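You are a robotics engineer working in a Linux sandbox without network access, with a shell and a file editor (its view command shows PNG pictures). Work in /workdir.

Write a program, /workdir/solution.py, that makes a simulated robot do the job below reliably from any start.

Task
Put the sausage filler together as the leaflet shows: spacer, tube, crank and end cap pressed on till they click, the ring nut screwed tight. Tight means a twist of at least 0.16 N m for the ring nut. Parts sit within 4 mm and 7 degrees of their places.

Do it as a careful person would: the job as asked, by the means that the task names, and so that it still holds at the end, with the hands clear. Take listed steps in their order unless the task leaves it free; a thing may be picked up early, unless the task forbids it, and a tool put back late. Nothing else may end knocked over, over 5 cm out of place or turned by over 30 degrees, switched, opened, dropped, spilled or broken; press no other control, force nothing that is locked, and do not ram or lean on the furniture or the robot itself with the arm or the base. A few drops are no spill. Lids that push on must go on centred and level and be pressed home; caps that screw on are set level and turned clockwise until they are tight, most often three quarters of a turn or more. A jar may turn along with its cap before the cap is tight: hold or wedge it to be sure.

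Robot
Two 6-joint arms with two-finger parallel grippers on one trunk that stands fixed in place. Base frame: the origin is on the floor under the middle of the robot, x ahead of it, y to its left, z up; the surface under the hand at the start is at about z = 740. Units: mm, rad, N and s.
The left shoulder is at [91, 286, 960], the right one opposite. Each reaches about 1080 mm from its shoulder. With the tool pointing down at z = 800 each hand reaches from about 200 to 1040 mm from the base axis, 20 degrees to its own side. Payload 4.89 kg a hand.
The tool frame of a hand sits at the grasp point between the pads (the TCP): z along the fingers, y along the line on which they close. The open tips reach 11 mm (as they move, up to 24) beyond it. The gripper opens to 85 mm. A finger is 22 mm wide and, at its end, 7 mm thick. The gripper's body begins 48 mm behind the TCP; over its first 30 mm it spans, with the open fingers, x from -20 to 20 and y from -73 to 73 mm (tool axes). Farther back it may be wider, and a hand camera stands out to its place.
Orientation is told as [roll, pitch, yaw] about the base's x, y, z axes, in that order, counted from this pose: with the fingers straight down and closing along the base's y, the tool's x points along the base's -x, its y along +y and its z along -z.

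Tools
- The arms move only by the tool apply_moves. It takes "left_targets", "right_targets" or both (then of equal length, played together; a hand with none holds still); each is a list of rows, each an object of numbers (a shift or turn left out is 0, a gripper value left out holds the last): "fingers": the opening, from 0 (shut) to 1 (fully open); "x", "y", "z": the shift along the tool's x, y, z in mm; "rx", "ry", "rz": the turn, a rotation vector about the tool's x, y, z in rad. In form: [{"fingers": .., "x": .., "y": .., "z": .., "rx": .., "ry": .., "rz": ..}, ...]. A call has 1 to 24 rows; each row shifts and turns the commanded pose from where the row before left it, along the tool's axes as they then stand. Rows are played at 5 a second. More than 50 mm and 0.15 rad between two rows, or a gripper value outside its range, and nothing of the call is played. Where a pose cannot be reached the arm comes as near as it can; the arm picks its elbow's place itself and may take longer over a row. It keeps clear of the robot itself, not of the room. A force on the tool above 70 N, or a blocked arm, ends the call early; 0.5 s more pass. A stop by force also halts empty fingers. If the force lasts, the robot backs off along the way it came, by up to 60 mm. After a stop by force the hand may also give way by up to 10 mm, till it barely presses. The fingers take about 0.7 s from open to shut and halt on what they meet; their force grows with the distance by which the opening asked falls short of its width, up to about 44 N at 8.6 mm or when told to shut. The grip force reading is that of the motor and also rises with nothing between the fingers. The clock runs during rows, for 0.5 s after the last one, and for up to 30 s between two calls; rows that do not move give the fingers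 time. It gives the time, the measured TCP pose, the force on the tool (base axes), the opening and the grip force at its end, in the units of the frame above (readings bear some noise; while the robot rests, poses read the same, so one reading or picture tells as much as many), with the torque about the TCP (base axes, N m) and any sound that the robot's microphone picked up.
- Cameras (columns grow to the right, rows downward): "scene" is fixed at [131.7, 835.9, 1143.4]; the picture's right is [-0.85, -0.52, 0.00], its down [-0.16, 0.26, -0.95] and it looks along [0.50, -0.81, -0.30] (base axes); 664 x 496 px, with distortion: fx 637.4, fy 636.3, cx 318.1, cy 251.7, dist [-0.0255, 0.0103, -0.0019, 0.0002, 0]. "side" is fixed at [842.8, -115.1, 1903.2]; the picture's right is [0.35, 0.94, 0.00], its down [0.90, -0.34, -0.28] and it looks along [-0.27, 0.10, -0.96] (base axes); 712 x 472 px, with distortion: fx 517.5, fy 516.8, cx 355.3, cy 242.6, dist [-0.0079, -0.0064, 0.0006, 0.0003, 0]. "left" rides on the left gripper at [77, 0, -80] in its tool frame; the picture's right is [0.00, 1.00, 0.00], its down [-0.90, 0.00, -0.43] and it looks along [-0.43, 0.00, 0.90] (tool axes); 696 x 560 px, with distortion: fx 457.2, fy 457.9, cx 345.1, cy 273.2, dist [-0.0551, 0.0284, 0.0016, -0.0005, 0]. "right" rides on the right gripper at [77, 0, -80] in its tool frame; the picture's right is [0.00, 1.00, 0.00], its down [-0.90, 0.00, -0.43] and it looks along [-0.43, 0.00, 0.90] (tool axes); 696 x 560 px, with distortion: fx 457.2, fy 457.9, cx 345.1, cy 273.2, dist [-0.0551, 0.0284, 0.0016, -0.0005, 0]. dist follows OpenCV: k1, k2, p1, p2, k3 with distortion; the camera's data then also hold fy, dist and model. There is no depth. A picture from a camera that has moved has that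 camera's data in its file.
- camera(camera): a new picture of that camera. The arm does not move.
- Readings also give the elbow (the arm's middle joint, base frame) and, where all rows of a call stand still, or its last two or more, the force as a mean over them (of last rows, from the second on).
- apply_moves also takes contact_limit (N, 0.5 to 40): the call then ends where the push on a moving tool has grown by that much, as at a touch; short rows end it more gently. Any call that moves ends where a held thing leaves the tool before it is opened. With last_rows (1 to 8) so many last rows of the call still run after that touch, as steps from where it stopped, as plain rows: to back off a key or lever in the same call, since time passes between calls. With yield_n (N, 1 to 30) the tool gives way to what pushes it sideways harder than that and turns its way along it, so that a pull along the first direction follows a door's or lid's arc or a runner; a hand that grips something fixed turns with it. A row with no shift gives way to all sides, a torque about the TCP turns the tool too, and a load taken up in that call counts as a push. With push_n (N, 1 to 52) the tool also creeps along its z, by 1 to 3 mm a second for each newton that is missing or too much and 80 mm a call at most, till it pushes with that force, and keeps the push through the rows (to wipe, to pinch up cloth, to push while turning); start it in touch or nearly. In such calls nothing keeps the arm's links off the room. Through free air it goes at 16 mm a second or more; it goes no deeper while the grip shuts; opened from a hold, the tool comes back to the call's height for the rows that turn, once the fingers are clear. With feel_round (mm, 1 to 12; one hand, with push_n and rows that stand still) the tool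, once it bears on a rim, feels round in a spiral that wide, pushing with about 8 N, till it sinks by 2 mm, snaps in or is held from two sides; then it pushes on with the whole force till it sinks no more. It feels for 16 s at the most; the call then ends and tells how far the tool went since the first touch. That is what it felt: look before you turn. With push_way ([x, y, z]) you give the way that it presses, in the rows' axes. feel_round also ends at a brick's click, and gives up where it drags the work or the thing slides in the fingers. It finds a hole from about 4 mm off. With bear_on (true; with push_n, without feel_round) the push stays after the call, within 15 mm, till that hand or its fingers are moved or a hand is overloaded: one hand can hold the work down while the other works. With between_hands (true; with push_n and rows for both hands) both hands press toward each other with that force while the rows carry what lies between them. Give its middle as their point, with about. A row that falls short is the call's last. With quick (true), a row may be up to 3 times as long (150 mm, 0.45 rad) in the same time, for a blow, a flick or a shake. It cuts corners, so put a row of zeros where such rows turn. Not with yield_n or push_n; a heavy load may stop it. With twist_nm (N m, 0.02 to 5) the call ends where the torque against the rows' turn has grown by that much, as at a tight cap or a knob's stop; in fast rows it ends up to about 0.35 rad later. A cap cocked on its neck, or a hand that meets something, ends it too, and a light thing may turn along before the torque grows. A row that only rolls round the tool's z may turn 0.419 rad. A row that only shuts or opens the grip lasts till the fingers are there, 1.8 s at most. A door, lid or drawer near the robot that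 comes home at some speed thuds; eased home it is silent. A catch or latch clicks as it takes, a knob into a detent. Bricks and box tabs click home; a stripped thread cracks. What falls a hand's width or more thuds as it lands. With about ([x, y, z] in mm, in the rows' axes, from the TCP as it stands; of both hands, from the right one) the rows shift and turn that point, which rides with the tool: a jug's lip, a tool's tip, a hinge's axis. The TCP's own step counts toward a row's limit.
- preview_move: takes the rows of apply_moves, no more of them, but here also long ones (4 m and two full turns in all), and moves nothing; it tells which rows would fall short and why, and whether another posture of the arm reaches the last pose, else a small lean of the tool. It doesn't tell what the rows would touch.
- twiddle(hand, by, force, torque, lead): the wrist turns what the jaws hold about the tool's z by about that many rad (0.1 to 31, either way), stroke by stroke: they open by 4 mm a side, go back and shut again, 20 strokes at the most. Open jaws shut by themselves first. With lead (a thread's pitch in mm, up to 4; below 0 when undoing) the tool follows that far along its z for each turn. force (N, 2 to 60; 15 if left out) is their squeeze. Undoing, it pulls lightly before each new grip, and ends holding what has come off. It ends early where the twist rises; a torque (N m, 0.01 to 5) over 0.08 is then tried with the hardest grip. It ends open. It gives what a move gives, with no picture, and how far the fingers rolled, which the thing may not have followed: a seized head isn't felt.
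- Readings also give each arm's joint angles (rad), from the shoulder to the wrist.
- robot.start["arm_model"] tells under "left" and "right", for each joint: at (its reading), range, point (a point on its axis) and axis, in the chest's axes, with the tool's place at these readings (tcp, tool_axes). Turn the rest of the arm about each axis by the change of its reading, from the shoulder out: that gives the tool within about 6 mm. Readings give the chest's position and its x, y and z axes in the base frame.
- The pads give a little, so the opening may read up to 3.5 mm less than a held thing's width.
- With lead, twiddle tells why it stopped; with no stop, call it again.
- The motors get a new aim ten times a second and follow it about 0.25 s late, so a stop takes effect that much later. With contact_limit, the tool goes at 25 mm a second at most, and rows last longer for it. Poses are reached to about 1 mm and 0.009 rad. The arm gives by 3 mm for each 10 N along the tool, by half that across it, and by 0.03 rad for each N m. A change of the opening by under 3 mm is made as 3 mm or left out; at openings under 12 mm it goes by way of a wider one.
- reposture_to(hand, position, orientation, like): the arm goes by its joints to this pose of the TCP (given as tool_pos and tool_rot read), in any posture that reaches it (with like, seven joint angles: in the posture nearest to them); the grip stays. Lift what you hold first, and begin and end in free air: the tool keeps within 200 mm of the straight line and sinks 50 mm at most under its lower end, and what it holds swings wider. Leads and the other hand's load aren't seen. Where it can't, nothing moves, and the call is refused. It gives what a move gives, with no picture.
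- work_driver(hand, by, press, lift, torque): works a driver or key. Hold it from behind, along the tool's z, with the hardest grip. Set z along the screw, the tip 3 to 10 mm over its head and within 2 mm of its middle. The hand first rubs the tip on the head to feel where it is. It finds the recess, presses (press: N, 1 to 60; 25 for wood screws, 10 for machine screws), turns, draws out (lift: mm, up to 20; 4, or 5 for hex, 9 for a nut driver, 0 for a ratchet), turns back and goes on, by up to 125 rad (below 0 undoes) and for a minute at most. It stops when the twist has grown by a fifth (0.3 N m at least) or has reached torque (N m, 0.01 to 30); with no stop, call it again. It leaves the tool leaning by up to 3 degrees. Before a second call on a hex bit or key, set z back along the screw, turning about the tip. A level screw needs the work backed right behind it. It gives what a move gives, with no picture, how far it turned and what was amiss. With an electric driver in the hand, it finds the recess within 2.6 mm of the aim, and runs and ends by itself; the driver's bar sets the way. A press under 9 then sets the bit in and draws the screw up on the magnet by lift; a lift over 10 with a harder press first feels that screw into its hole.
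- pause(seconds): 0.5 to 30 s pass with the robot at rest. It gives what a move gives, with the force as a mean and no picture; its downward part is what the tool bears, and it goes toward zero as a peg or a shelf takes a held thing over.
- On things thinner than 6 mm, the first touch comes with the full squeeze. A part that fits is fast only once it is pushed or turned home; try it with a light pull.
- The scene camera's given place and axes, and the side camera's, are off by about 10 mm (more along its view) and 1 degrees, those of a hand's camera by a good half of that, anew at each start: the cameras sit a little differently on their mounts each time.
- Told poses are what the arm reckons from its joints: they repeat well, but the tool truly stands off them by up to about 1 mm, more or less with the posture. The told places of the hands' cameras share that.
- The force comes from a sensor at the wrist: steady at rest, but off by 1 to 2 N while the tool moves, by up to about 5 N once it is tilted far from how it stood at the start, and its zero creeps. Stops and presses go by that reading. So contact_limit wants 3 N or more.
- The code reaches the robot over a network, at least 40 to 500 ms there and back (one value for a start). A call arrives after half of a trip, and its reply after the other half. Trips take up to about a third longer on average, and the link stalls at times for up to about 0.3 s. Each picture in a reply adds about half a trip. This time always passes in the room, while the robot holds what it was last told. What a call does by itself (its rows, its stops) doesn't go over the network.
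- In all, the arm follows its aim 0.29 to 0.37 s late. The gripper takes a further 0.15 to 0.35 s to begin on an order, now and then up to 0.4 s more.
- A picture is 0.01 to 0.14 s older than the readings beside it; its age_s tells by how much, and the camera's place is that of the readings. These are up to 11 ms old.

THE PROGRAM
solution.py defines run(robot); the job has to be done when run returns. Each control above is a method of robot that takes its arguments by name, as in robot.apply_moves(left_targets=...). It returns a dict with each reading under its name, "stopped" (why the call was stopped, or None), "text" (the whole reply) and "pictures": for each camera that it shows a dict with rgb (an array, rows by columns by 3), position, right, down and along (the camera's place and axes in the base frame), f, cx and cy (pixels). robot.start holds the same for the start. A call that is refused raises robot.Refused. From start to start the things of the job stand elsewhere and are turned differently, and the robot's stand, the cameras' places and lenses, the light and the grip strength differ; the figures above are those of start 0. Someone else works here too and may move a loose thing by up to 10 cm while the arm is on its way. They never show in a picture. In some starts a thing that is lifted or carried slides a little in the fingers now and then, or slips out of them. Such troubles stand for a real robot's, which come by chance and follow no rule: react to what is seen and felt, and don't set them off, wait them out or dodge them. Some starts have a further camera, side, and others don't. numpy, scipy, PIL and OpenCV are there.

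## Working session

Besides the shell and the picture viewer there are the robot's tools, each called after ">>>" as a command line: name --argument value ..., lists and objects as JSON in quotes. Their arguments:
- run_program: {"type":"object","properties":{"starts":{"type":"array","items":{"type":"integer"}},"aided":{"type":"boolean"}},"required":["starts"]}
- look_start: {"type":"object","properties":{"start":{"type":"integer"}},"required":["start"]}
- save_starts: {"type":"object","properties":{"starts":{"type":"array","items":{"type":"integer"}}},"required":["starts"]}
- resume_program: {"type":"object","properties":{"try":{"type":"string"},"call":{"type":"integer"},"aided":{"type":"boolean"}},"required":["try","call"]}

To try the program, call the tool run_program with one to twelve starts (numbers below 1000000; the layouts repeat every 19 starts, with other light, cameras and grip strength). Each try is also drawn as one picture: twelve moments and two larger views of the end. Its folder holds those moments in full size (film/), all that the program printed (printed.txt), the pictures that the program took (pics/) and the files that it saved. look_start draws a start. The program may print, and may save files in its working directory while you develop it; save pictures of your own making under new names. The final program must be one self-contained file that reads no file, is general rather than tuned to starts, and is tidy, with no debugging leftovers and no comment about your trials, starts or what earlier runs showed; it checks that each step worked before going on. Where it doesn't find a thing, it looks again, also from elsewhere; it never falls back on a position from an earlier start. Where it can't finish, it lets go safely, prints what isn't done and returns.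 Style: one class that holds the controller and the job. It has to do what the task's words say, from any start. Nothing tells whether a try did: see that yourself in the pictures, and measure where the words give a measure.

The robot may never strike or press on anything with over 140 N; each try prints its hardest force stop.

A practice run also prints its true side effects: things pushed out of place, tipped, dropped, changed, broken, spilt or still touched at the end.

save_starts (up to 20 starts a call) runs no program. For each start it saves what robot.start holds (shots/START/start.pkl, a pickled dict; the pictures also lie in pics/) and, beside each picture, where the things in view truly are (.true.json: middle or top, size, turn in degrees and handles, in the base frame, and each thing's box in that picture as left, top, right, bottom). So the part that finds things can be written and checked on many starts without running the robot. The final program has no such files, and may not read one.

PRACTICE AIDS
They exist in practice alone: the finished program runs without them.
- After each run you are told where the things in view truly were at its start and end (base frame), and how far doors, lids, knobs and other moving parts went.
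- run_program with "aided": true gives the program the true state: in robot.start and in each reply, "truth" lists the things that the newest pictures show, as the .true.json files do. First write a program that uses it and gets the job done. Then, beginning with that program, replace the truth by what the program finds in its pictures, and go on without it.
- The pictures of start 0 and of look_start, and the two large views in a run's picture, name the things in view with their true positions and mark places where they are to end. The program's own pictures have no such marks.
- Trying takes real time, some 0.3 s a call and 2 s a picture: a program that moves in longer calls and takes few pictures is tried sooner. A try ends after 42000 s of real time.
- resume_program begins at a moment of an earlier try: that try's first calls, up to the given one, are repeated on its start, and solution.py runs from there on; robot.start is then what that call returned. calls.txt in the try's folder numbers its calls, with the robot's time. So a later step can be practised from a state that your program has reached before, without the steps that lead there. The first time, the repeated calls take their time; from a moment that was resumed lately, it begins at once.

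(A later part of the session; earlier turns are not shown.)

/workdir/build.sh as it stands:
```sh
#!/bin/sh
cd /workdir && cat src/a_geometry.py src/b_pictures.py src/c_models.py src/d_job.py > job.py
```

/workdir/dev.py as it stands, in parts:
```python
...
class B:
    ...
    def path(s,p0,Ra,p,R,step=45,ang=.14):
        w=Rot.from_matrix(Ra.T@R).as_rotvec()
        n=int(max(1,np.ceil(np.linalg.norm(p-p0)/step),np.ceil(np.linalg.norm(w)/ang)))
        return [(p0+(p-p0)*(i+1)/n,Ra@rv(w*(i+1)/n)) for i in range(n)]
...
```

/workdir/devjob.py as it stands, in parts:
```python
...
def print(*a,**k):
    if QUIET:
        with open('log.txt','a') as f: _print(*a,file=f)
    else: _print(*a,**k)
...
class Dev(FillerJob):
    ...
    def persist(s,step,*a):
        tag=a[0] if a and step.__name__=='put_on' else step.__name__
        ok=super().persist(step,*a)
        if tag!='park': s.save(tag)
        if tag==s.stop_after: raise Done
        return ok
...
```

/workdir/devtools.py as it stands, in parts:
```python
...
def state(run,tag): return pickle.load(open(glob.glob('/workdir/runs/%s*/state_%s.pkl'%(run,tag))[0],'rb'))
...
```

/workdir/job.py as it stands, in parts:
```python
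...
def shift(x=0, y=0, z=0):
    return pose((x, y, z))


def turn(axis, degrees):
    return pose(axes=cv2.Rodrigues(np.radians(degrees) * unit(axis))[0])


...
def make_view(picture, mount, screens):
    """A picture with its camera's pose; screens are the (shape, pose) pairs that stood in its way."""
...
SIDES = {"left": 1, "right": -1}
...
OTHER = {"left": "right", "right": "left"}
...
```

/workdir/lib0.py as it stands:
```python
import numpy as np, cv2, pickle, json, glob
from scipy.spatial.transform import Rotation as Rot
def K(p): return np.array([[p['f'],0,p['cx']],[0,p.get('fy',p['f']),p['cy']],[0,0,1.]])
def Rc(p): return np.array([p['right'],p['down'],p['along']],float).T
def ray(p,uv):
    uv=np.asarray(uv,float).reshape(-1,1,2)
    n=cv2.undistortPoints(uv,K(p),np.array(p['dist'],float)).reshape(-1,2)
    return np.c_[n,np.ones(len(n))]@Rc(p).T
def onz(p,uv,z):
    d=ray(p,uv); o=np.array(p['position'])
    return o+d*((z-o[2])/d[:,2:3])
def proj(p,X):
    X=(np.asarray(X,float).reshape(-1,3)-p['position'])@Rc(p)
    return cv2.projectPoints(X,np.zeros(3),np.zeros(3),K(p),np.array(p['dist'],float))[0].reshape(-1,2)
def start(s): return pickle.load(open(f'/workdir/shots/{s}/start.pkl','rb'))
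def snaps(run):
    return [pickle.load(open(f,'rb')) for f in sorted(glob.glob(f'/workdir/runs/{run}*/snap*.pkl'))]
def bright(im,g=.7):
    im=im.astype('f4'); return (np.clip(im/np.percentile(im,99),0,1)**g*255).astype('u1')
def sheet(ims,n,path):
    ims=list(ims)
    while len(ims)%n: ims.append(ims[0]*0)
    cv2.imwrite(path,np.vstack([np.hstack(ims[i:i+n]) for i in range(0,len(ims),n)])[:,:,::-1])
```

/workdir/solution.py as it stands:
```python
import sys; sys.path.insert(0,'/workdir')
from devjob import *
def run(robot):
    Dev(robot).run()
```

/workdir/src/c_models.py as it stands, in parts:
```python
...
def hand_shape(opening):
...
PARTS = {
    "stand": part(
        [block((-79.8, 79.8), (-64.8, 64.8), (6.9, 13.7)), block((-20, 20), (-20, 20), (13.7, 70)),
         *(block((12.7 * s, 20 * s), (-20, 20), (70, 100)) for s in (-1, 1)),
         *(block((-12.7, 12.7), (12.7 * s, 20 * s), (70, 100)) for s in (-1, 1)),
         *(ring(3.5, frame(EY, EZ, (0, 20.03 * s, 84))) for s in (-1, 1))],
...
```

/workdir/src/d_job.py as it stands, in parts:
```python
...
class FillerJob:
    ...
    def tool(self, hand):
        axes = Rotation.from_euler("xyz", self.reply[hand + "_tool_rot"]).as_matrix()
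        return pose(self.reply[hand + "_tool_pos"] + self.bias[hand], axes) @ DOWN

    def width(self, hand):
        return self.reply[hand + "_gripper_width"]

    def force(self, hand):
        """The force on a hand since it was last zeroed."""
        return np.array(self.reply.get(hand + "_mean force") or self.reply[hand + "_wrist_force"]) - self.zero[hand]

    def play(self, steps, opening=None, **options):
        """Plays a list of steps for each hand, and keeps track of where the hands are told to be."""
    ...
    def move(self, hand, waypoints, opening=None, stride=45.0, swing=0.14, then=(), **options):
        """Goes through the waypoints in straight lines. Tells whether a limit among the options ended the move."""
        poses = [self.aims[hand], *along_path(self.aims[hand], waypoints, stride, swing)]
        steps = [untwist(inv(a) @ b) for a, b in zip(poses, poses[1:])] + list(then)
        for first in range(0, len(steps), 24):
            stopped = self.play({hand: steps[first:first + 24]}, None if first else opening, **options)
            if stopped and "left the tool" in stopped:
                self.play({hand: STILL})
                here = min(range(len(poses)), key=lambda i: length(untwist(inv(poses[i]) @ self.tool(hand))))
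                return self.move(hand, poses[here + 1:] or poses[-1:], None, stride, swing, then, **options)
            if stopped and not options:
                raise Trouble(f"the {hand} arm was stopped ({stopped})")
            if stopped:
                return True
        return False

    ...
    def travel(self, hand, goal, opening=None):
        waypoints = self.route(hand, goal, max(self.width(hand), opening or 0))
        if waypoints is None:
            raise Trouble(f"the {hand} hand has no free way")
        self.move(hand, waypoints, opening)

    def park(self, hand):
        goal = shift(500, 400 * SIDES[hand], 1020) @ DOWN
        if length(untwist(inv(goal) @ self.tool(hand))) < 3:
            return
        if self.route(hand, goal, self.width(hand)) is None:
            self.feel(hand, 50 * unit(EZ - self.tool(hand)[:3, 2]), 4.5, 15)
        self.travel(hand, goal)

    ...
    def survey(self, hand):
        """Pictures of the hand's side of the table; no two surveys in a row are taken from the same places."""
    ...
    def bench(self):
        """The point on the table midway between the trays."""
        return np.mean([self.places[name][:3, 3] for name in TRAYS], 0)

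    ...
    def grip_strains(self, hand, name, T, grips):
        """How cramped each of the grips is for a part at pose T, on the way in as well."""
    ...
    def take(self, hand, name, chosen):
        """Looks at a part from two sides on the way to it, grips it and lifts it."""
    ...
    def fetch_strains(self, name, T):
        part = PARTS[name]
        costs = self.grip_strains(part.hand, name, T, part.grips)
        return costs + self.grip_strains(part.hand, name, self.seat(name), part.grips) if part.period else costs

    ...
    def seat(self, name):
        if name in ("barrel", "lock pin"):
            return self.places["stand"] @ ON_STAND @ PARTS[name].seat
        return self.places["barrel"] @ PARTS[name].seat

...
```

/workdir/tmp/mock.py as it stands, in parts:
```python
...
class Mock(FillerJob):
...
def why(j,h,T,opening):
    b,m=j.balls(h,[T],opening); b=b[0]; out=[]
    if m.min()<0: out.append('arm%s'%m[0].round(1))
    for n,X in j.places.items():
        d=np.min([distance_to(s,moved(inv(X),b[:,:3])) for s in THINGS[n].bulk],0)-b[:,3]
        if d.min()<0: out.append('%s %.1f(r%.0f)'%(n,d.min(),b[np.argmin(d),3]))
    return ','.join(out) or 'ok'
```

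```bash
cd /workdir && sed -n 380,722p src/d_job.py
```

```text
        self.loads[hand] = Data(name=name, grip=chosen, pose=inv(chosen.tool))
        del self.places[name]
        self.move(hand, [shift(z=12 if name == "stand" else 45) @ goal], stride=12)

    def release(self, hand):
        load = self.loads.pop(hand)
        self.places[load.name] = self.tool(hand) @ load.pose
        self.fingers(hand, load.grip.opening)
        self.move(hand, [self.tool(hand) @ shift(z=-45)], stride=20)

    def set_down(self, hand, T):
        """Carries the load to a pose on the table or a tray, and leaves it there."""
        name, goal = self.loads[hand].name, T @ inv(self.loads[hand].pose)
        self.travel(hand, shift(z=12 if name == "stand" else 30) @ goal)
        self.settle(hand, shift(z=9) @ goal)
        self.feel(hand, -16 * EZ, 1.5, 4)
        self.release(hand)
        self.places[name] = T

    def free_spots(self, hand, name):
        """A few places on the hand's side that are far from all other things."""
        xs, ys = self.bench()[0] + np.arange(-140, 141, 20), SIDES[hand] * np.arange(120, 561, 20)
        grid = np.stack(np.meshgrid(xs, ys, indexing="ij"), -1)
        taken = np.vstack([moved(T, thing.cloud)[:, :2] for thing, T in self.things(name, *ROOM)])
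        room = np.minimum(cKDTree(taken).query(grid)[0], 100) - 0.05 * length(grid - (650, 300 * SIDES[hand]))
        return [grid[i, j] for i, j in peaks(room, 4, 2)]

    def fetch_strains(self, name, T):
        part = PARTS[name]
        costs = self.grip_strains(part.hand, name, T, part.grips)
        return costs + self.grip_strains(part.hand, name, self.seat(name), part.grips) if part.period else costs

    def imagine(self, name, T, cost):
        """What the cost would be if a part were at another pose."""
        places, self.places = self.places, {**self.places, name: T}
        value = cost()
        self.places = places
        return value

    def lay_anew(self, name, hindrance=lambda: 0):
        """Lays a part down on a free spot where it hinders little, if possible so that it can be taken as it must."""
        part, plans = PARTS[name], []
        now = self.grip_strains(part.hand, name, self.places[name], part.handles)
        best = [i for i in np.argsort(now)[:24] if now[i] < np.inf]
        for spot, rest, yaw in itertools.product(self.free_spots(part.hand, name), part.rests, range(0, 360, 30)):
            T = shift(*spot, self.floor((*spot, 0))) @ turn(EZ, yaw) @ rest
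            some = [i for i in best if (T @ part.handles[i].tool)[2, 2] < -0.4]
            costs = now[some] + self.grip_strains(part.hand, name, shift(z=1) @ T, [part.handles[i] for i in some])
            if some and costs.min() < np.inf:
                later = min(self.fetch_strains(name, T).min(), 100) + self.imagine(name, T, hindrance)
                plans.append((costs.min() + later, part.handles[some[np.argmin(costs)]], T))
        cost, handle, T = min(plans, key=lambda plan: plan[0], default=(np.inf, None, None))
        if cost == np.inf:
            raise Trouble(f"there is no way to take the {name}")
        self.take(part.hand, name, handle)
        self.set_down(part.hand, T)

    def make_room(self, cost, keep=None):
        """If the cost of a move is infinite only for a loose part in its way, lays that part aside."""
        loose = [name for name in PARTS if name in self.places and name not in (*self.fitted, *CRADLED, keep)]
        gains = {name: self.imagine(name, SAME, cost) for name in loose if cost() == np.inf}
        if gains and min(gains.values()) < np.inf:
            self.lay_anew(min(gains, key=gains.get), cost)

    def fetch(self, name):
        def cost():
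            return self.fetch_strains(name, self.places[name]).min()

        self.make_room(cost, name)
        for _ in range(3):
            if cost() < np.inf:
                best = np.argmin(self.fetch_strains(name, self.places[name]))
                return self.take(PARTS[name].hand, name, PARTS[name].grips[best])
            self.lay_anew(name)
        raise Trouble(f"the {name} can't be taken as it has to be")

    # ------------------------------------------------------------ putting on

    def seat(self, name):
        if name in ("barrel", "lock pin"):
            return self.places["stand"] @ ON_STAND @ PARTS[name].seat
        return self.places["barrel"] @ PARTS[name].seat

    def way(self, name):
        return -self.seat(name)[:3, 2]

    def gap(self, name):
        """How far a part is from its seat."""
        hand = PARTS[name].hand
        T = self.places[name] if name in self.places else self.tool(hand) @ self.loads[hand].pose
        return (inv(self.seat(name)) @ T)[2, 3]

    def offer(self, name):
        """Brings the held part in line with its seat, a little short of it."""
        part = PARTS[name]
        hand, load = part.hand, self.loads[part.hand]

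        def tool_at(gap, roll):
            return self.seat(name) @ turn(EZ, roll) @ shift(z=gap) @ inv(load.pose)

        rolls = (0,) if part.period else range(0, 360, 10)
        costs = sum(self.strain(hand, [tool_at(gap, roll) for roll in rolls], load.grip.width, slack=2)
                    for gap in (part.stop + 3, part.entry + 30))
        roll = rolls[np.argmin(costs)]
        base = "stand" if name in ("barrel", "lock pin") else "barrel"
        mouth = moved(self.seat(name), (0, 0, part.entry if name == "auger" else min(part.entry, 25)))
        views = [view for aside in (True, False) for view in self.peek(hand, tool_at(0, roll), base, mouth, aside)]
        if not views:
            raise Trouble(f"the {hand} hand has no free way to the {base}")
        self.sight_load(hand, views)
        self.sight_filler(views, base)
        self.travel(hand, tool_at(part.entry + 20, roll))
        self.settle(hand, tool_at(part.entry + 5, roll))

    def slide(self, name):
        """Slides the held part on with a light push, and feels round for the opening wherever it catches."""
        part, way, caught = PARTS[name], self.way(name), np.inf
        while True:
            self.feel(part.hand, (self.gap(name) - (part.stop or -4)) * way)
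            gap = self.gap(name)
            if gap < part.stop + (9 if name == "ring nut" else 3.5):
                return
            if gap < caught - 2:
                self.relax(part.hand)
                caught, centre, nudges = gap, self.tool(part.hand), list(NUDGES)
            if not nudges:
                self.back_off(part.hand, (gap - part.entry - 20) * way)
                raise Trouble(f"the {name} does not go on")
            self.move(part.hand, [shift(*(self.seat(name)[:3, :3] @ (*nudges.pop(0), 2.5))) @ centre], stride=2)

    def touch(self, hand, name, depth):
        """Pushes lightly on the face of a part with the fingertips, till it stands firm. Tells how far it went."""
        pads, T = PARTS[name].shoves, self.places[name]
        way = T[:3, :3] @ pads[0].way

        def tool_at(pad, far):
            return shift(*(far * way)) @ T @ pad.tool

        costs = sum(self.strain(hand, [tool_at(pad, far) for pad in pads], pads[0].width, [name], slack=2)
                    for far in (-12, depth))
        pad = pads[np.argmin(costs)]
        self.travel(hand, tool_at(pad, -15) @ shift(z=-40))
        self.fingers(hand, pad.width)
        self.move(hand, [tool_at(pad, -15)])
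        self.settle(hand, tool_at(pad, -6))
        for _ in range(6):
            if not self.move(hand, [tool_at(pad, depth + 8)], stride=2, contact_limit=6):
                self.back_off(hand, -(depth + 25) * way)
                raise Trouble(f"the {name} is not there to be pushed")
            went = (self.tool(hand) - tool_at(pad, 0))[:3, 3] @ way
            if went > depth - 3 or length(self.force(hand)) > 10:
                break
        return went

    def shove(self, name):
        """Pushes a part that is some way in as far as it goes easily."""
        self.places[name] = self.seat(name) @ shift(z=self.gap(name))
        self.places[name] = self.places[name] @ shift(z=-self.touch(PARTS[name].hand, name, self.gap(name)))

    def squeeze(self, name):
        """Presses a part on harder and harder till it clicks, while the other hand backs the filler."""
        hand, way = PARTS[name].hand, self.way(name)
        self.touch(OTHER[hand], "barrel", 0)
        for push in (14, 22, 30, 37, 44, 50, 55, 58, 58):
            if not self.clicked:
                self.bear({hand: push * way, OTHER[hand]: -0.85 * push * way})
        self.relax(*SIDES)
        self.back_off(OTHER[hand], 25 * way)

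    def astride(self, x, z):
        """The tool pose with the shut fingers upright, their tips z above the barrel's axis and from x backward."""
        return self.places["barrel"] @ frame(-EZ, EY, (x + 11, 0, z + tip_reach(0)))

    def draw_auger(self):
        """Pinches the auger's tip and draws it back as far as it goes. Tells where the face of the crank's hub is."""
        self.travel("left", self.astride(84, 70))
        self.fingers("left", 13)
        self.settle("left", self.astride(84, -6))
        self.feel("left", 20 * self.way("crank"), 1.5, 5)
        face = (inv(self.places["barrel"]) @ self.tool("left"))[0, 3] - 11
        self.settle("left", self.astride(face + 1.5, -6))
        self.fingers("left", 0)
        self.feel("left", -6 * self.way("crank"), 1, 5)
        self.fingers("left", 16)
        self.move("left", [self.astride(face + 5.5, 16)], stride=10)
        return face

    def hold_auger(self, x, radius):
        """Bears down on the auger or on what sits on it, so that friction holds it. Tells how far its axis sinks."""
        self.fingers("left", 0)
        self.settle("left", self.astride(x, radius + 11))
        self.feel("left", -18 * EZ, 1.5)
        self.play({"left": STILL}, push_n=50, bear_on=True)
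        return (self.astride(x, radius) - self.tool("left"))[2, 3]

    def press_held(self, way):
        """Pushes with the right hand till it clicks, then takes both hands off the filler. The strokes grow harder,
        and each is short, because the held auger creeps under a lasting push."""
        start = shift(*(-4 * way)) @ self.tool("right")
        step = np.r_[way @ start[:3, :3], 0, 0, 0]
        for limit, beyond in ((16, 0), (24, 0), (32, 0), (40, 0), (40, 4)):
            if not self.clicked:
                self.move("right", [start], then=3 * STILL)
                stroke = [2 * step] * (5 + limit // 4) + [beyond * step, -10 * step, -10 * step]
                self.play({"right": stroke}, contact_limit=limit, last_rows=3)
        self.back_off("right", -70 * way)
        self.relax("left")
        self.back_off("left", 60 * EZ)

    def press_crank(self):
        """The crank clicks onto the auger, which has play along its axis and has to be held at its rear stop."""
        def behind(x, z):
            at = self.places["barrel"] @ shift(z=z) @ at_rear(x)
            return grip(20, 0, 17, CORNER, at=at)[0].tool @ turn(EZ, 180)

        self.make_room(lambda: self.strain("right", [behind(x, -6.5) for x in (150, 110, 76)], 17, self.fitted).sum())
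        self.park("right")
        low = -2.5 - self.hold_auger(self.draw_auger() + 5.5, 3)
        self.travel("right", behind(150, low))
        self.fingers("right", 17)
        self.settle("right", behind(100, low))
        self.feel("right", 34 * self.way("crank"), 1.5, 5)
        self.press_held(self.way("crank"))

    def press_cap(self):
        """The push on the cap would drive the auger out of the crank's catch, unless the auger is held."""
        self.park("right")
        self.travel("left", self.astride(49, 80))
        sunk = self.hold_auger(49, 12)
        self.places["end cap"] = shift(z=-1.6 * sunk) @ self.seat("end cap") @ shift(z=sunk)
        self.touch("right", "end cap", 0)
        self.press_held(self.way("end cap"))

    def screw(self):
        """Turns the nut clockwise, stroke by stroke, till it stands a twist of half a newton metre."""
        hand, seat = "left", self.seat("ring nut")
        load, gap = self.loads[hand], self.gap("ring nut")
        top = heading(seat[2, :2]) - heading(-inv(load.pose)[:3, 2])

        def tool_at(roll, deeper=0.0):
            return seat @ turn(EZ, top + roll) @ shift(z=gap - deeper) @ inv(load.pose)

        def rolled():
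            return (heading((inv(seat) @ self.tool(hand) @ load.pose)[:, 0]) - top + 180) % 360 - 180

        def resistance():
            lever = (self.tool(hand) - seat)[:3, 3] / 1000
            return (self.reply["left_torque"] + np.cross(lever, self.reply["left_mean force"])) @ seat[:3, 2]

        stiff, idle = False, 0.0
        for _ in range(16):
            first = rolled()
            for roll in first - np.arange(2, 28, 2) if stiff else ():
                self.move(hand, [tool_at(roll)], then=STILL)
                if resistance() - idle > 0.5:
                    self.move(hand, [tool_at(roll + 6)], then=STILL)
                    return
            for last in (20, -20, -60):
                stroke = [tool_at(roll, 1 + PITCH * (first - roll) / 360) for roll in np.arange(rolled() - 4, last - 2, -4)]
                stiff = bool(stroke) and self.move(hand, stroke, twist_nm=0.5)
                if stiff:
                    break
            gap = max(gap - PITCH * (first - rolled()) / 360, 0)
            self.fingers(hand, load.grip.opening)
            self.move(hand, [tool_at(roll) for roll in np.linspace(rolled(), 60, 17)], then=STILL)
            idle = resistance()
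            self.fingers(hand, 0)
        raise Trouble("the ring nut does not get tight")

    # ------------------------------------------------------------ the steps

    def set_stand(self):
        """Turns the stand to face the robot, and brings it where both arms can work at it."""
        ys = [self.places[name][1, 3] for name in TRAYS]
        goal = shift(max(self.bench()[0] - 85, 660), np.clip(0, ys[1] + 250, ys[0] - 250), TABLE) @ turn(EZ, -90)
        grips = PARTS["stand"].grips
        costs = {hand: sum(self.grip_strains(hand, "stand", T, grips) for T in (self.places["stand"], goal))
                 for hand in SIDES}
        hand = min(SIDES, key=lambda side: costs[side].min())
        if costs[hand].min() == np.inf:
            raise Trouble("there is no way to take the stand")
        self.park(OTHER[hand])
        self.take(hand, "stand", grips[np.argmin(costs[hand])])
        self.set_down(hand, goal)
        for side in (hand, OTHER[hand]):
            self.calibrate(side)
        self.fitted.append("stand")

    def put_on(self, name):
        part = PARTS[name]
        if name not in self.fitted:
            self.park(OTHER[part.hand])
            if part.hand not in self.loads:
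                self.fetch(name)
            self.clicked = False
            self.offer(name)
            self.slide(name)
            if name == "tube":
                self.squeeze(name)
            if name == "ring nut":
                self.screw()
            self.release(part.hand)
            self.fitted.append(name)
        if name == "crank" and not self.clicked:
            self.press_crank()
        elif name == "end cap" and not self.clicked:
            self.press_cap()
        elif part.stop or part.clicks and not self.clicked:
            self.shove(name)
            if part.clicks:
                self.squeeze(name)
            self.back_off(part.hand, -25 * self.way(name))
        if part.clicks and not self.clicked:
            raise Trouble(f"the {name} has not clicked")
        if part.stop and self.gap(name) > 3:
            raise Trouble(f"the {name} is not quite in")
        self.places[name] = self.seat(name)

    def persist(self, step, *arguments):
        """Tries a step up to four times, and searches anew for what has gone astray. Tells whether it worked."""
        for _ in range(4):
            try:
                for name in [name for name in PARTS if name in self.astray]:
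                    self.find(name)
                step(*arguments)
                return True
            except (Trouble, self.robot.Refused) as trouble:
                print(f"Trouble: {trouble}.")
        return False

    def run(self):
        names = list(PARTS)
        done = self.persist(self.take_stock) and self.persist(self.set_stand)
        while done and len(names) > 1:
            names.pop(0)
            done = self.persist(self.put_on, names[0])
        for hand in SIDES:
            self.persist(self.park, hand)
        print("The filler is put together." if done else f"Not done: {', '.join(names)}.")


def run(robot):
    FillerJob(robot).run()
```

```bash
cd /workdir && cat devjob.py devtools.py tmp/mock.py tmp/data.py tmp/t6.py tmp/t7.py fits.py py; ls runs | tail -30; ls tmp
```

```text
"""Dev harness round job.py: logging, truth, debug overlays, state for resume."""
import sys, os, pickle, time, glob
sys.path.insert(0,'/workdir')
import job
from job import *
from lib0 import bright
import builtins
_print=builtins.print
QUIET=os.path.basename(os.getcwd())!='workdir'
def print(*a,**k):
    if QUIET:
        with open('log.txt','a') as f: _print(*a,file=f)
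    else: _print(*a,**k)
np.set_printoptions(precision=2,suppress=True,linewidth=170)
NAMES={'filler stand':'stand','filler barrel':'barrel','feed auger':'auger','feed hopper':'hopper','meat pusher':'pusher','star spacer':'spacer','sausage tube':'tube','hand crank':'crank'}
class Wrap:
    def __init__(s,r):
        s.r=r; s.start=r.start; s.Refused=r.Refused; s.n=0; s.truth={}; s.note(r.start); s.loud=False; s.npic=0
    def note(s,r):
        for t in r.get('truth') or []: s.truth[NAMES.get(t['name'],t['name'])]=t
    def __getattr__(s,k):
        def f(**a):
            r=getattr(s.r,k)(**a); s.n+=1; s.note(r)
            if k=='camera': s.npic+=1
            extra={q:v for q,v in r.items() if not q.startswith(('left','right','chest')) and q not in('t','text','pictures','truth','stopped','taken') and not q.startswith(('stopped','stops so','a touch'))}
            odd=[l for l in r['text'].split('\n') if not l.startswith(('left','right','chest','t:','stopped in row','stops so','heard','a touch'))]
            if odd and k!='camera': extra['TEXT']=odd
            if k!='camera' and (s.loud or r['stopped'] or extra or 'last_rows' in a):
                for h in SIDES:
                    if h+'_targets' in a or a.get('hand')==h:
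                        print('  #%d t%.1f'%(s.n,r['t']),h[0],len(a.get(h+'_targets',())),{q:v for q,v in a.items() if 'targets' not in q and q!='push_way'} or '',r[h+'_tool_pos'],'F',r.get(h+'_mean force',r[h+'_wrist_force']),'T',r[h+'_torque'],'w',r[h+'_gripper_width'],(r['stopped'] or '').split('; the commanded')[0].replace('the force on the tool changed by as much as was asked','CONTACT'),extra or '')
            return r
        return f
def overlay(v,items,size=420,pad=14):
    uv=[project(v,moved(T,edges(s,T,v,scr,1.5)[0])) for s,T,scr in items]; a=np.vstack(uv)
    if not len(a): return cv2.resize(bright(v.image)[::-1,::-1],(size,size))
    c=(a.max(0)+a.min(0))/2; r=(a.max(0)-a.min(0)).max()/2+pad
    k=size/2/r; A=np.array([[-k,0,size/2+k*c[0]],[0,-k,size/2+k*c[1]]])
    im=cv2.warpAffine(bright(v.image),A,(size,size),flags=cv2.INTER_CUBIC)
    for p in uv[0]@A[:,:2].T+A[:,2]: cv2.circle(im,tuple(np.round(p*16).astype(int)),10,(0,255,255),-1,cv2.LINE_AA,4)
    return im
_fit=job.fit; NF=[0]
def name_of(thing): return next((n for n,p in THINGS.items() if p is thing),'filler')
def logged_fit(thing,guess,views,pivot,spread,screens=(),**k):
    t0=time.time(); f=_fit(thing,guess,views,pivot,spread,screens,**k); T,share=f.pose,f.share; n=name_of(thing)
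    d=untwist(inv(pivot)@T@inv(guess)@pivot); NF[0]+=1
    print('  fit%03d'%NF[0],n,'share %.2f'%share,'d',d[:3],np.degrees(d[3:]),'mid',moved(T,thing.middle),'swell %.3f'%(np.linalg.norm(f.swollen[:3,0])-1),'%.1fs'%(time.time()-t0))
    if os.path.basename(os.getcwd())!='workdir':
        im=overlay(views[-1],[(thing,T,screens)])
        if len(views)>1: im[-150:,:150]=overlay(views[0],[(thing,T,screens)],150)
        cv2.putText(im,'%d %s %.2f'%(NF[0],n,share),(4,16),0,.55,(255,255,0),2)
        cv2.imwrite('fit%03d.jpg'%NF[0],im[:,:,::-1])
    return f
job.fit=logged_fit
def true_pose(n,t):
    c=np.array(t['centre'],float); yaw=t['yaw']
    if n=='barrel': return shift(c[0],c[1],t['foot_top_z'][1]-69.5)@turn(EZ,yaw)
    if n=='auger': return shift(*c)@turn(EZ,yaw-90)@LYING@shift(z=-64)
    if n=='lock pin': return shift(*c)@turn(EZ,yaw+90)@LYING@shift(z=-33)
    T=shift(c[0],c[1],t['foot_top_z'][0])@turn(EZ,yaw)
    return T@shift(-36) if n=='crank' else T
KEYS=('mounts','zero','places','loads','fitted','astray','clicked','surveys','bias','aims')
LOGGED=('survey','find','calibrate','take','release','set_down','lay_anew','fetch','offer','slide','touch','shove','squeeze','press_crank','press_cap','hold_auger','screw','set_stand','put_on','park')
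class Dev(FillerJob):
    def __init__(s,robot):
        w=Wrap(robot)
        if not {'left','right'}<=set(w.start.get('pictures') or {}):
            w.start={**pickle.load(open('/workdir/shots/0/start.pkl','rb')),**{k:v for k,v in w.start.items() if k!='pictures'}}
        super().__init__(w); s.stop_after=None
    def save(s,tag):
        d={k:getattr(s,k) for k in KEYS}; d['n']=s.robot.n; d['truth']=s.robot.truth; d['reply']={k:v for k,v in s.reply.items() if k!='pictures'}
        pickle.dump(d,open('state_%s.pkl'%tag.replace(' ','_'),'wb')); print('== saved',tag,'call',s.robot.n,'t',s.reply['t'])
    def load(s,run,tag):
        d=pickle.load(open(glob.glob('/workdir/runs/%s*/state_%s.pkl'%(run,tag.replace(' ','_')))[0],'rb'))
        for k in KEYS: setattr(s,k,d[k])
        s.robot.n=d['n']; s.robot.truth=d['truth']
        s.reply=s.robot.pause(seconds=.5)
    def tell(s,*names):
        for n in names:
            t=s.robot.truth.get(n)
            if t: print('  truth',n,t['centre'],'yaw',t['yaw'],'tilt',t['tilt'],t['foot_top_z'])
    def persist(s,step,*a):
        tag=a[0] if a and step.__name__=='put_on' else step.__name__
        ok=super().persist(step,*a)
        if tag!='park': s.save(tag)
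        if tag==s.stop_after: raise Done
        return ok
    def go_on(s,after):
        names=list(PARTS); names=names[names.index(after)+1:]
        for n in names:
            if not s.persist(s.put_on,n): job.print('Not done',n); break
        for h in SIDES: s.persist(s.park,h)
class Done(Exception): pass
def _logged(name):
    f=getattr(FillerJob,name)
    def g(s,*a,**k):
        if name!='park': print('#%d t%.0f'%(s.robot.n,s.reply['t']),name.upper(),*[x for x in a if isinstance(x,(str,int,float))])
        r=f(s,*a,**k)
        if name=='find' and a[0] in s.places: print('  found',a[0],moved(s.places[a[0]],THINGS[a[0]].middle),'z',s.places[a[0]][:3,2]); s.tell(a[0])
        if name=='take': print('  width',s.width(a[0]))
        if name in('slide','shove'): print('  gap %.1f'%s.gap(a[0]))
        if name in('touch','hold_auger'): print('  went %.1f'%r)
        return r
    g.__name__=name
    return g
for _n in LOGGED: setattr(Dev,_n,_logged(_n))
def both(*a):
    _print(*a)
    if QUIET: print('!!',*a)
job.print=both
from devjob import *
import json
def picture(run,n):
    f=glob.glob('/workdir/runs/%s*/pics/%03d_*.png'%(run,n))[0]
    p=json.load(open(f[:-4]+'.json')); p['rgb']=cv2.imread(f)[:,:,::-1]; p['hand']=f.split('_')[-1][:-4]; return p
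def state(run,tag): return pickle.load(open(glob.glob('/workdir/runs/%s*/state_%s.pkl'%(run,tag))[0],'rb'))
def show(ims,n=3,path='/workdir/tmp/a.png'):
    ims=list(ims)
    while len(ims)%n: ims.append(ims[0]*0)
    cv2.imwrite(path,np.vstack([np.hstack(ims[i:i+n]) for i in range(0,len(ims),n)])[:,:,::-1])
sys=__import__('sys'); sys.path.insert(0,'/workdir/tmp')
from data import *
P=pickle.load(open('/workdir/tmp/places.pkl','rb'))
class R: start=pickle.load(open('/workdir/shots/0/start.pkl','rb'))
class Mock(FillerJob):
    def tool(s,h): return shift(500,400*SIDES[h],1020)@DOWN
    def take(s,h,n,g): s.g=g
    def set_down(s,h,T): s.T=T; s.h=h
    def calibrate(s,h): pass
def upto(start,name):
    j=Mock(R); j.places=dict(P[[r for r in RUNS if r.endswith(str(start))][0]]); del j.places['unseen']
    j.places["leaflet"]=shift(max(j.places[n][0,3] for n in TRAYS)+205,0,TABLE)
    j.set_stand(); j.places['stand']=j.T
    for n in list(PARTS)[1:list(PARTS).index(name)]: j.places[n]=j.seat(n)
    return j
def why(j,h,T,opening):
    b,m=j.balls(h,[T],opening); b=b[0]; out=[]
    if m.min()<0: out.append('arm%s'%m[0].round(1))
    for n,X in j.places.items():
        d=np.min([distance_to(s,moved(inv(X),b[:,:3])) for s in THINGS[n].bulk],0)-b[:,3]
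        if d.min()<0: out.append('%s %.1f(r%.0f)'%(n,d.min(),b[np.argmin(d),3]))
    return ','.join(out) or 'ok'
from devtools import *
RUNS=sorted(glob.glob('/workdir/runs/03[56]_start*'))
def load(run):
    d=pickle.load(open(run+'/survey.pkl','rb'))
    d['cal']={h:[] for h in SIDES}
    fs=sorted(glob.glob(run+'/pics/*_left.png')+glob.glob(run+'/pics/*_right.png'))[12:]
    for f in fs:
        p=json.load(open(f[:-4]+'.json')); p['rgb']=cv2.imread(f)[:,:,::-1]
        v=make_view(p,SAME,[]); v.screens=[(hand_shape(85),v.told@inv(CAMERA))]
        d['cal'][f.split('_')[-1][:-4]].append(v)
    return d
def views(d,h,mount=SAME): return [make_view(r['pic'],mount,[(hand_shape(85),r['tools'][s]) for s in SIDES]) for r in d['raw'] if r['hand']==h]
sys=__import__('sys'); sys.path.insert(0,'/workdir/tmp')
from data import *
import devjob; job.fit=devjob._fit
M=pickle.load(open('tmp/mounts.pkl','rb'))
class R: start=pickle.load(open('/workdir/shots/0/start.pkl','rb'))
def one(run):
    d=load(run); t=d['truth']; t0=time.time(); j=FillerJob(R); line=run[-2:]
    log=[]; f0=j.fit_on_table
    def f(name,*a): r=f0(name,*a); log.append((name,r.share,moved(r.pose,THINGS[name].middle))); return r
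    j.fit_on_table=f
    V={h:views(d,h) for h in SIDES}
    def go(n):
        nonlocal line
        h=THINGS[n].hand or 'left'; log.clear(); T=j.spot(n,h,V[h])
        sh=sorted(log,key=lambda l:-l[1]); wrong=[l[1] for l in sh if length(l[2]-sh[0][2])>8]
        e=length(sh[0][2][:2]-t[n]['centre'][:2]) if n in t else -1
        line+=' %s%s%d%s/%.0f'%(n.split()[0][:3],'!' if T is None else ':',100*sh[0][1],'(%d)'%(100*wrong[0]) if wrong else '',e)
        if T is not None:
            j.places[n]=T
            if n in PARTS and n not in CRADLED and abs(angle(T[:3,2],EZ)-t[n]['tilt'])>1: line+='[t%.0f~%d]'%(angle(T[:3,2],EZ),t[n]['tilt'])
    for n in (*TRAYS,'stand'): go(n)
    j.mounts=M[run]; j.places['stand']=true_pose('stand',t['stand'])
    for n in (*TRAYS,*CRADLED,"hopper","spacer","ring nut","thrust collar","end cap","pusher","tube","crank"): go(n)
    return run,j.places,line+' %.0fs'%(time.time()-t0)
import multiprocessing as mp
cv2.setNumThreads(1); out={}
for run,p,line in mp.Pool(2).imap(one,RUNS): print(line); out[run]=p
pickle.dump(out,open('tmp/places.pkl','wb'))
sys=__import__('sys'); sys.path.insert(0,'/workdir/tmp')
from data import *
P=pickle.load(open('tmp/places.pkl','rb'))
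class R: start=pickle.load(open('/workdir/shots/0/start.pkl','rb'))
class Mock(FillerJob):
    def tool(s,h): return shift(500,400*SIDES[h],1020)@DOWN
    def take(s,h,n,g): s.g=g
    def set_down(s,h,T): s.T=T; s.h=h
    def calibrate(s,h): pass
def one(run):
    j=Mock(R); j.places=dict(P[run]); del j.places['unseen']; line=run[-2:]; t0=time.time()
    j.places["leaflet"]=shift(max(j.places[n][0,3] for n in TRAYS)+205,0,TABLE)
    try: j.set_stand(); line+=' stand %s%.0f'%(j.h[0],j.grip_strains(j.h,'stand',j.places['stand'],[j.g])[0]); j.places['stand']=j.T
    except Trouble: return line+' STAND'
    for n in list(PARTS)[1:]:
        p=PARTS[n]; c=j.fetch_strains(n,j.places[n]); line+=' %s:'%n[:3]
        if c.min()==np.inf:
            try:
                j.lay_anew(n); line+='(re %.0f+%.0f)'%(j.grip_strains(p.hand,n,j.places[n],[j.g])[0],j.grip_strains(p.hand,n,shift(z=1)@j.T,[j.g])[0]); j.places[n]=j.T; c=j.fetch_strains(n,j.T)
            except Trouble: line+='NONE'
        g=p.grips[np.argmin(c)]; del j.places[n]
        rolls=(0,) if p.period else range(0,360,10)
        k=sum(j.strain(p.hand,[j.seat(n)@turn(EZ,r)@shift(z=gap)@g.tool for r in rolls],g.width,slack=2) for gap in (p.stop+3,p.entry+30))
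        line+='%.0f/%.0f'%(c.min(),k.min()); j.places[n]=j.seat(n)
        if n=='crank':
            B=j.places['barrel']
            poses=[B@grip(20,0,17,CORNER,at=shift(z=-6.5)@at_rear(x))[0].tool@turn(EZ,180) for x in (150,110,76)]
            line+=' push%s'%np.round(j.strain('right',poses,17,skip=('crank','auger','thrust collar'))).tolist()
    return line+' %.0fs'%(time.time()-t0)
import multiprocessing as mp
for line in mp.Pool(2).imap(one,RUNS): print(line)
import sys,glob,cv2,numpy as np
run=glob.glob('/workdir/runs/%s*'%sys.argv[1])[0]
fs=sorted(glob.glob(run+'/fit*.jpg'))
if len(sys.argv)>2:
    sel=[]
    for a in sys.argv[2:]:
        if '-' in a: p,q=a.split('-'); sel+=list(range(int(p),int(q)+1))
        else: sel.append(int(a))
    fs=[f for f in fs if int(f[-7:-4]) in sel]
ims=[cv2.imread(f) for f in fs]; n=min(len(ims),4 if len(ims)<=12 else 5)
while len(ims)%n: ims.append(ims[0]*0)
cv2.imwrite('/workdir/tmp/a.png',np.vstack([np.hstack(ims[i:i+n]) for i in range(0,len(ims),n)]))
#!/bin/sh
PYTHONPATH=/workdir:$PYTHONPATH exec python "$@"
035_start26
035_start27
035_start28
036_start29
036_start30
036_start31
036_start32
036_start33
036_start34
036_start35
036_start36
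036_start37
037_start19
038_start38
038_start46
039_start46
040_start46
041_start46
042_start46
043_start46
044_start38
044_start40
044_start41
044_start46
045_start39
045_start40
045_start41
045_start42
045_start43
045_start44
a.png
all_left.png
all_right.png
all_scene.png
all_side.png
data.py
exp_crank_hold.py
l0.png
l1.png
l10.png
l11.png
l12.png
l13.png
l14.png
l15.png
l2.png
l3.png
l4.png
l5.png
l6.png
l7.png
l8.png
l9.png
leaf.png
mock.py
mount8.pkl
mount8b.pkl
mounts.pkl
o.py
places.pkl
prof.py
s_auger.png
s_barrel.png
s_cap.png
s_collar.png
s_crank.png
s_hopper.png
s_nut.png
s_pin.png
s_pusher.png
s_spacer.png
s_stand.png
s_tube.png
src_v1
t.py
t1.py
t2.py
t3.py
t4.py
t5.py
t6.py
t7.py
t8.py
v.py
```

```bash
cd /workdir && python - <<'E'
import re
p='src/d_job.py'; s=open(p).read()
s=s.replace("""        for first in range(0, len(steps), 24):
            stopped = self.play({hand: steps[first:first + 24]}, None if first else opening, **options)
""","""        for first in range(len(steps) % -24, len(steps), 24):
            stopped = self.play({hand: steps[max(first, 0):first + 24]}, None if first > 0 else opening, **options)
""")
s=s.replace("""            return (self.reply["left_torque"] + np.cross(lever, self.reply["left_mean force"])) @ seat[:3, 2]""","""            return (self.reply["left_torque"] + np.cross(lever, self.force(hand))) @ seat[:3, 2]""")
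open(p,'w').write(s)
E
./build.sh; cat > tmp/t9.py <<'E'
from mock import *
d=state('045_start41','tube')
j=Mock(R)
for k in KEYS: setattr(j,k,d[k])
j.reply=d['reply']
T=j.places['tube']; print(T, j.bench(), j.places['green tray'], j.places['leaflet'][0,3]); print(d['truth'].get('tube'))
p=PARTS['tube']
for g in p.handles:
    X=T@g.tool
    if X[2,2]<-.3: print(X[:3,2], X[:3,0], why(j,'left',X,g.opening))
E
PYTHONPATH=tmp ./py tmp/t9.py; grep -n "tube" runs/045_start41/log.txt | tail -30
```

```text
99:  fit052 tube share 0.70 d [-2.92  0.13  1.83] [ 0.29 -0.6   4.24] mid [927.3  467.63 762.71] swell 0.000 0.3s
100:  fit053 tube share 0.54 d [ 4.5  -2.67 -0.2 ] [-7.82 -0.4  -3.59] mid [997.22 147.33 756.67] swell -0.001 0.4s
101:  fit054 tube share 0.51 d [ 2.75  1.06 -0.57] [-1.24 -0.69 -1.75] mid [1002.96  553.56  756.3 ] swell -0.000 0.4s
102:  found tube [927.3  467.63 760.88] z [ 0.9  -0.39 -0.19]
103:  truth tube [926.0, 468.0, 761.0] yaw -23.0 tilt 101 [731.0, 790.0]
233:#188 t379 PUT_ON tube
234:#189 t383 FETCH tube
235:#189 t383 TAKE left tube
236:  fit110 tube share 0.19 d [ 7.1  -3.71  0.32] [0.98 1.69 2.26] mid [934.4  463.92 761.19] swell -0.001 0.1s
237:!! Trouble: the tube is not where it was.
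238:#192 t393 FIND tube
240:  fit111 tube share 0.77 d [-2.63  1.14  0.58] [0.06 0.4  0.2 ] mid [920.08 438.64 761.46] swell 0.000 0.2s
241:  fit112 tube share 0.46 d [ 2.74 -0.76  2.36] [-4.27 -0.55  0.31] mid [992.95 151.74 759.24] swell -0.001 0.1s
242:  fit113 tube share 0.36 d [ 1.32 -0.04 -1.19] [ 0.24 -3.56  1.75] mid [686.54  64.96 755.69] swell -0.000 0.1s
243:  found tube [920.08 438.64 760.88] z [ 0.98 -0.06 -0.19]
244:  truth tube [919.0, 439.0, 761.0] yaw -96.0 tilt 101 [727.0, 795.0]
245:#202 t408 PUT_ON tube
246:#202 t408 FETCH tube
247:#202 t408 LAY_ANEW tube
248:!! Trouble: there is no way to take the tube.
249:#202 t408 PUT_ON tube
250:#202 t408 FETCH tube
251:#202 t408 LAY_ANEW tube
252:!! Trouble: there is no way to take the tube.
253:#202 t408 PUT_ON tube
254:#202 t408 FETCH tube
255:#202 t408 LAY_ANEW tube
256:!! Trouble: there is no way to take the tube.
257:== saved tube call 202 t 408.2
258:!! Not done: tube, ring nut, thrust collar, crank, end cap, hopper, pusher.Traceback (most recent call last):
  File "/workdir/tmp/t9.py", line 1, in <module>
    from mock import *
  File "/workdir/tmp/mock.py", line 2, in <module>
    from data import *
  File "/workdir/tmp/data.py", line 1, in <module>
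    from devtools import *
  File "/workdir/devtools.py", line 1, in <module>
    from devjob import *
  File "/workdir/devjob.py", line 4, in <module>
    import job
  File "/workdir/job.py", line 10, in <module>
    import cv2
ModuleNotFoundError: No module named 'cv2'
```

```bash
cd /workdir && ./py tmp/t9.py
```

```text
[[  0.19  -0.07   0.98 882.86]
 [ -0.01  -1.    -0.06 441.06]
 [  0.98   0.    -0.19 768.13]
 [  0.     0.     0.     1.  ]] [810.22  56.11 740.  ] [[  1.    -0.01   0.   813.18]
 [  0.01   1.     0.   365.14]
 [  0.     0.     1.   740.  ]
 [  0.     0.     0.     1.  ]] 1019.7516133188068
{'name': 'sausage tube', 'centre': [919.0, 439.0, 761.0], 'size': [45.0, 45.0, 76.0], 'yaw': -96.0, 'tilt': 101, 'foot_top_z': [727.0, 795.0]}
[-0.15 -0.86 -0.49] [-0.98  0.06  0.19] arm[-0.9 16.2 29.7  3.9  9.1],table -10.9(r11),green tray -8.7(r7)
[-0.18 -0.7  -0.69] [-0.98  0.06  0.19] arm[-0.4 15.8 30.   5.1  9.8],green tray -4.0(r3)
[-0.2  -0.49 -0.85] [-0.98  0.06  0.19] arm[-0.2 15.5 30.3  6.1 10.3]
[-0.2  -0.25 -0.95] [-0.98  0.06  0.19] ok
[-0.19  0.01 -0.98] [-0.98  0.06  0.19] ok
[-0.17  0.27 -0.95] [-0.98  0.06  0.19] green tray -0.9(r7)
[-0.13  0.51 -0.85] [-0.98  0.06  0.19] green tray -6.8(r7)
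[-0.09  0.71 -0.69] [-0.98  0.06  0.19] green tray -7.0(r7)
[-0.04  0.87 -0.49] [-0.98  0.06  0.19] table -10.9(r11),green tray -11.8(r11)
[-0.65  0.04 -0.75] [ 0.75 -0.05 -0.66] arm[-3.3 18.6 36.2  6.9 -0. ],leaflet -24.4(r68)
[-0.63  0.27 -0.73] [ 0.76  0.08 -0.64] arm[-3.1 18.5 35.9  6.5 -0.6],leaflet -23.7(r68),green tray -3.1(r7)
[-0.6   0.47 -0.64] [ 0.78  0.2  -0.59] arm[-3.1 18.5 35.5  5.7  0.2],leaflet -27.9(r68),green tray -6.9(r7)
[-0.57  0.65 -0.51] [ 0.8   0.3  -0.51] arm[-3.2 18.5 35.   4.7  1. ],table -4.9(r11),leaflet -36.4(r68),green tray -9.7(r11)
[-0.52  0.79 -0.33] [ 0.83  0.38 -0.41] arm[-3.4 18.8 34.5  3.5  2.2],table -20.5(r11),leaflet -48.3(r68),green tray -9.8(r11)
[-0.62 -0.71 -0.33] [ 0.77 -0.48 -0.41] arm[-4.5 19.8 35.7  5.8  3.1],table -20.5(r11),leaflet -43.5(r68),green tray -8.0(r7)
[-0.65 -0.57 -0.51] [ 0.76 -0.4  -0.51] arm[-4.  19.4 36.   6.3  2.2],table -4.9(r11),leaflet -53.0(r68),green tray -11.3(r11)
[-0.66 -0.39 -0.64] [ 0.75 -0.3  -0.59] arm[-3.7 19.1 36.2  6.8  1.4],leaflet -39.7(r68),green tray -2.3(r3)
[-0.66 -0.18 -0.73] [ 0.75 -0.18 -0.64] arm[-3.4 18.8 36.3  7.   0.7],leaflet -29.9(r68)
[-0.19  0.01 -0.98] [ 0.98 -0.06 -0.19] ok
[-0.17  0.27 -0.95] [ 0.98 -0.06 -0.19] green tray -0.9(r7)
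[-0.13  0.51 -0.85] [ 0.98 -0.06 -0.19] arm[ 0.6 14.8 29.4  5.6 -0.2],green tray -6.8(r7)
[-0.09  0.71 -0.69] [ 0.98 -0.06 -0.19] arm[ 0.7 14.7 28.9  4.  -0.5],green tray -7.0(r7)
[-0.04  0.87 -0.49] [ 0.98 -0.06 -0.19] arm[ 0.7 14.7 28.2  2.  -0.5],table -10.9(r11),green tray -11.8(r11)
[-0.15 -0.86 -0.49] [ 0.98 -0.06 -0.19] arm[-0.9 16.2 29.7  3.9  2.2],table -10.9(r11),green tray -8.7(r7)
[-0.18 -0.7  -0.69] [ 0.98 -0.06 -0.19] arm[-0.4 15.8 30.   5.1  1.5],green tray -4.0(r3)
[-0.2  -0.49 -0.85] [ 0.98 -0.06 -0.19] arm[-0.2 15.5 30.3  6.1  1. ]
[-0.2  -0.25 -0.95] [ 0.98 -0.06 -0.19] ok
```

```bash
cd /workdir && grep -n "PUT_ON ring nut" runs/045_start40/log.txt | head -3; awk '/PUT_ON ring nut/{f=1} f' runs/045_start40/log.txt | head -40 | cut -c1-330; grep -l "left the tool" runs/04*/log.txt; grep -h "left the tool" runs/04*/log.txt | cut -c1-300
```

```text
253:#224 t530 PUT_ON ring nut
267:#245 t578 PUT_ON ring nut
277:#257 t603 PUT_ON ring nut
#224 t530 PUT_ON ring nut
#225 t534 FETCH ring nut
#225 t534 TAKE left ring nut
  fit115 ring nut share 0.77 d [-0.11 -0.34 -0.91] [-0.26  0.42 -0.  ] mid [715.35 515.54 754.09] swell -0.002 0.1s
  fit116 ring nut share 0.75 d [-0.03  0.16 -1.1 ] [-0.08  0.37  0.  ] mid [715.32 515.7  753.9 ] swell -0.003 0.1s
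  width 58.9
#234 t557 OFFER ring nut
  #235 t559.4 l 24  [702.3, 447.1, 866.8] F [0.2, -0.4, -0.8] T [-0.01, 0.06, -0.04] w 0.0 stopped in row 5 (left hand): the held thing left the tool 
!! Trouble: the ring nut has slipped out of the fingers.
#235 t559 FIND ring nut
#235 t559 SURVEY left
  fit117 ring nut share 0.55 d [-1.16 -1.79  3.67] [-5.71  1.02 -0.05] mid [713.59 495.71 758.67] swell -0.003 0.2s
  found ring nut [713.59 495.71 755.  ] z [0. 0. 1.]
  truth ring nut [714.0, 492.0, 765.0] yaw 114.0 tilt 23 [737.0, 794.0]
#245 t578 PUT_ON ring nut
#245 t578 FETCH ring nut
#245 t578 TAKE left ring nut
  fit118 ring nut share 0.25 d [ 0.12  0.68 -0.01] [-1.61 -0.1  -0.  ] mid [713.71 496.39 754.99] swell -0.000 0.1s
!! Trouble: the ring nut is not where it was.
#247 t583 FIND ring nut
#247 t583 SURVEY left
  fit119 ring nut share 0.51 d [-1.47 -1.2   3.36] [-4.42  2.21 -0.05] mid [713.28 496.3  758.36] swell -0.004 0.2s
  found ring nut [713.28 496.3  755.  ] z [0. 0. 1.]
  truth ring nut [714.0, 492.0, 765.0] yaw 114.0 tilt 23 [737.0, 794.0]
#257 t603 PUT_ON ring nut
#257 t603 FETCH ring nut
#257 t603 TAKE left ring nut
  fit120 ring nut share 0.33 d [1.46 1.42 0.46] [-1.41  0.71  0.02] mid [714.74 497.73 755.46] swell 0.001 0.1s
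!! Trouble: the ring nut is not where it was.
#259 t609 FIND ring nut
#259 t609 SURVEY left
  fit121 ring nut share 0.51 d [-1.3  -2.27  3.41] [-11.1   -1.89  -0.05] mid [713.46 495.23 758.41] swell -0.002 0.2s
  fit122 ring nut share 0.52 d [-0.12 -1.62 -0.74] [-1.75  1.41 -0.02] mid [949.64 535.88 754.26] swell -0.000 0.1s
  fit123 ring nut share 0.45 d [ 1.14  1.53 -1.65] [-0.18  0.38 -0.02] mid [953.4  526.53 753.35] swell -0.000 0.1s
  found ring nut [949.64 535.88 755.  ] z [0. 0. 1.]
  truth ring nut [714.0, 492.0, 765.0] yaw 114.0 tilt 23 [737.0, 794.0]
#269 t628 PUT_ON ring nut
#269 t628 FETCH ring nut
#269 t628 TAKE left ring nut
  fit124 ring nut share 0.30 d [9.15 0.58 0.23] [-0.86  1.66  0.  ] mid [958.79 536.46 755.23] swell -0.000 0.1s
runs/044_start38/log.txt
runs/045_start40/log.txt
runs/045_start42/log.txt
runs/045_start43/log.txt
  #200 t391.8 l 6  [660.3, 76.7, 877.3] F [1.65, 2.72, -1.23] T [-0.29, 0.13, -0.19] w 25.9 stopped in row 5 (left hand): the held thing left the tool 
  #200 t391.8 r 6  [653.7, -71.8, 877.4] F [0.74, -2.42, -0.31] T [-0.03, 0.07, 0.06] w 22.3 stopped in row 5 (left hand): the held thing left the tool 
  #188 t445.8 r 2  [656.1, -90.9, 875.1] F [-1.3, -1.3, -0.6] T [0.15, -0.11, 0.04] w 22.1 stopped in row 2 (left hand): the held thing left the tool 
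  #235 t559.4 l 24  [702.3, 447.1, 866.8] F [0.2, -0.4, -0.8] T [-0.01, 0.06, -0.04] w 0.0 stopped in row 5 (left hand): the held thing left the tool 
  #189 t372.8 r 2  [650.2, -98.2, 876.5] F [-0.8, -3.0, 2.5] T [-0.08, 0.17, 0.08] w 21.7 stopped in row 2 (left hand): the held thing left the tool 
  #189 t380.4 l 6  [656.0, 46.3, 874.9] F [0.19, 0.9, -1.16] T [0.07, -0.11, 0.31] w 26.0 stopped in row 5 (left hand): the held thing left the tool 
  #189 t380.4 r 6  [655.3, -103.0, 877.5] F [-1.31, -4.63, -0.11] T [0.06, -0.2, -0.14] w 22.4 stopped in row 5 (left hand): the held thing left the tool 
```

```bash
cd /workdir && cat > exp_drop.py <<'E'
import sys; sys.path.insert(0,'/workdir')
from devjob import *
class D(Dev):
    def look(s,hand):
        pic=s.robot.camera(camera=hand)["pictures"][hand]
        s.raw.append(dict(hand=hand,pic=pic,tools={h:s.tool(h) for h in SIDES},widths={h:s.width(h) for h in SIDES}))
        return make_view(pic,s.mounts[hand],[(hand_shape(s.width(side)),s.tool(side)) for side in SIDES])
    def drop(s,name):
        h=PARTS[name].hand; s.park(OTHER[h]); T=s.places[name]
        c=s.fetch_strains(name,T)
        if c.min()<np.inf: g=PARTS[name].grips[np.argmin(c)]
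        else: g=PARTS[name].handles[np.argmin(s.grip_strains(h,name,T,PARTS[name].handles))]
        s.take(h,name,g)
        far=rng.uniform(0,1)**2
        target=np.array([660,130*SIDES[h],900]); p=s.tool(h)[:3,3]+(0,0,rng.uniform(40,90))
        goal=shift(*(p+far*(target-p)-s.tool(h)[:3,3]))@s.tool(h)@turn(rng.normal(size=3),rng.uniform(0,25))
        s.travel(h,goal); del s.loads[h]
        s.play({h:[np.r_[(s.aims[h][:3,:3].T@(0,-15*SIDES[h],10)),0,0,0]]*4},85)
        print('DROP',name,s.tool(h)[:3,3])
def run(robot):
    global rng
    rng=np.random.default_rng(int(os.getcwd().split('start')[-1]))
    j=D(robot); j.raw=[]
    j.persist(j.take_stock)
    for n in list(PARTS)[1:]:
        try: j.drop(n)
        except (Trouble,robot.Refused) as e: print('skip',n,e); j.astray.clear()
    j.raw=[]
    for h in SIDES: j.survey(h)
    pickle.dump(dict(raw=j.raw,truth=j.robot.truth,mounts=j.mounts,places=j.places),open('drop.pkl','wb'))
E
cp exp_drop.py solution.py
```

```text
(no output)
```

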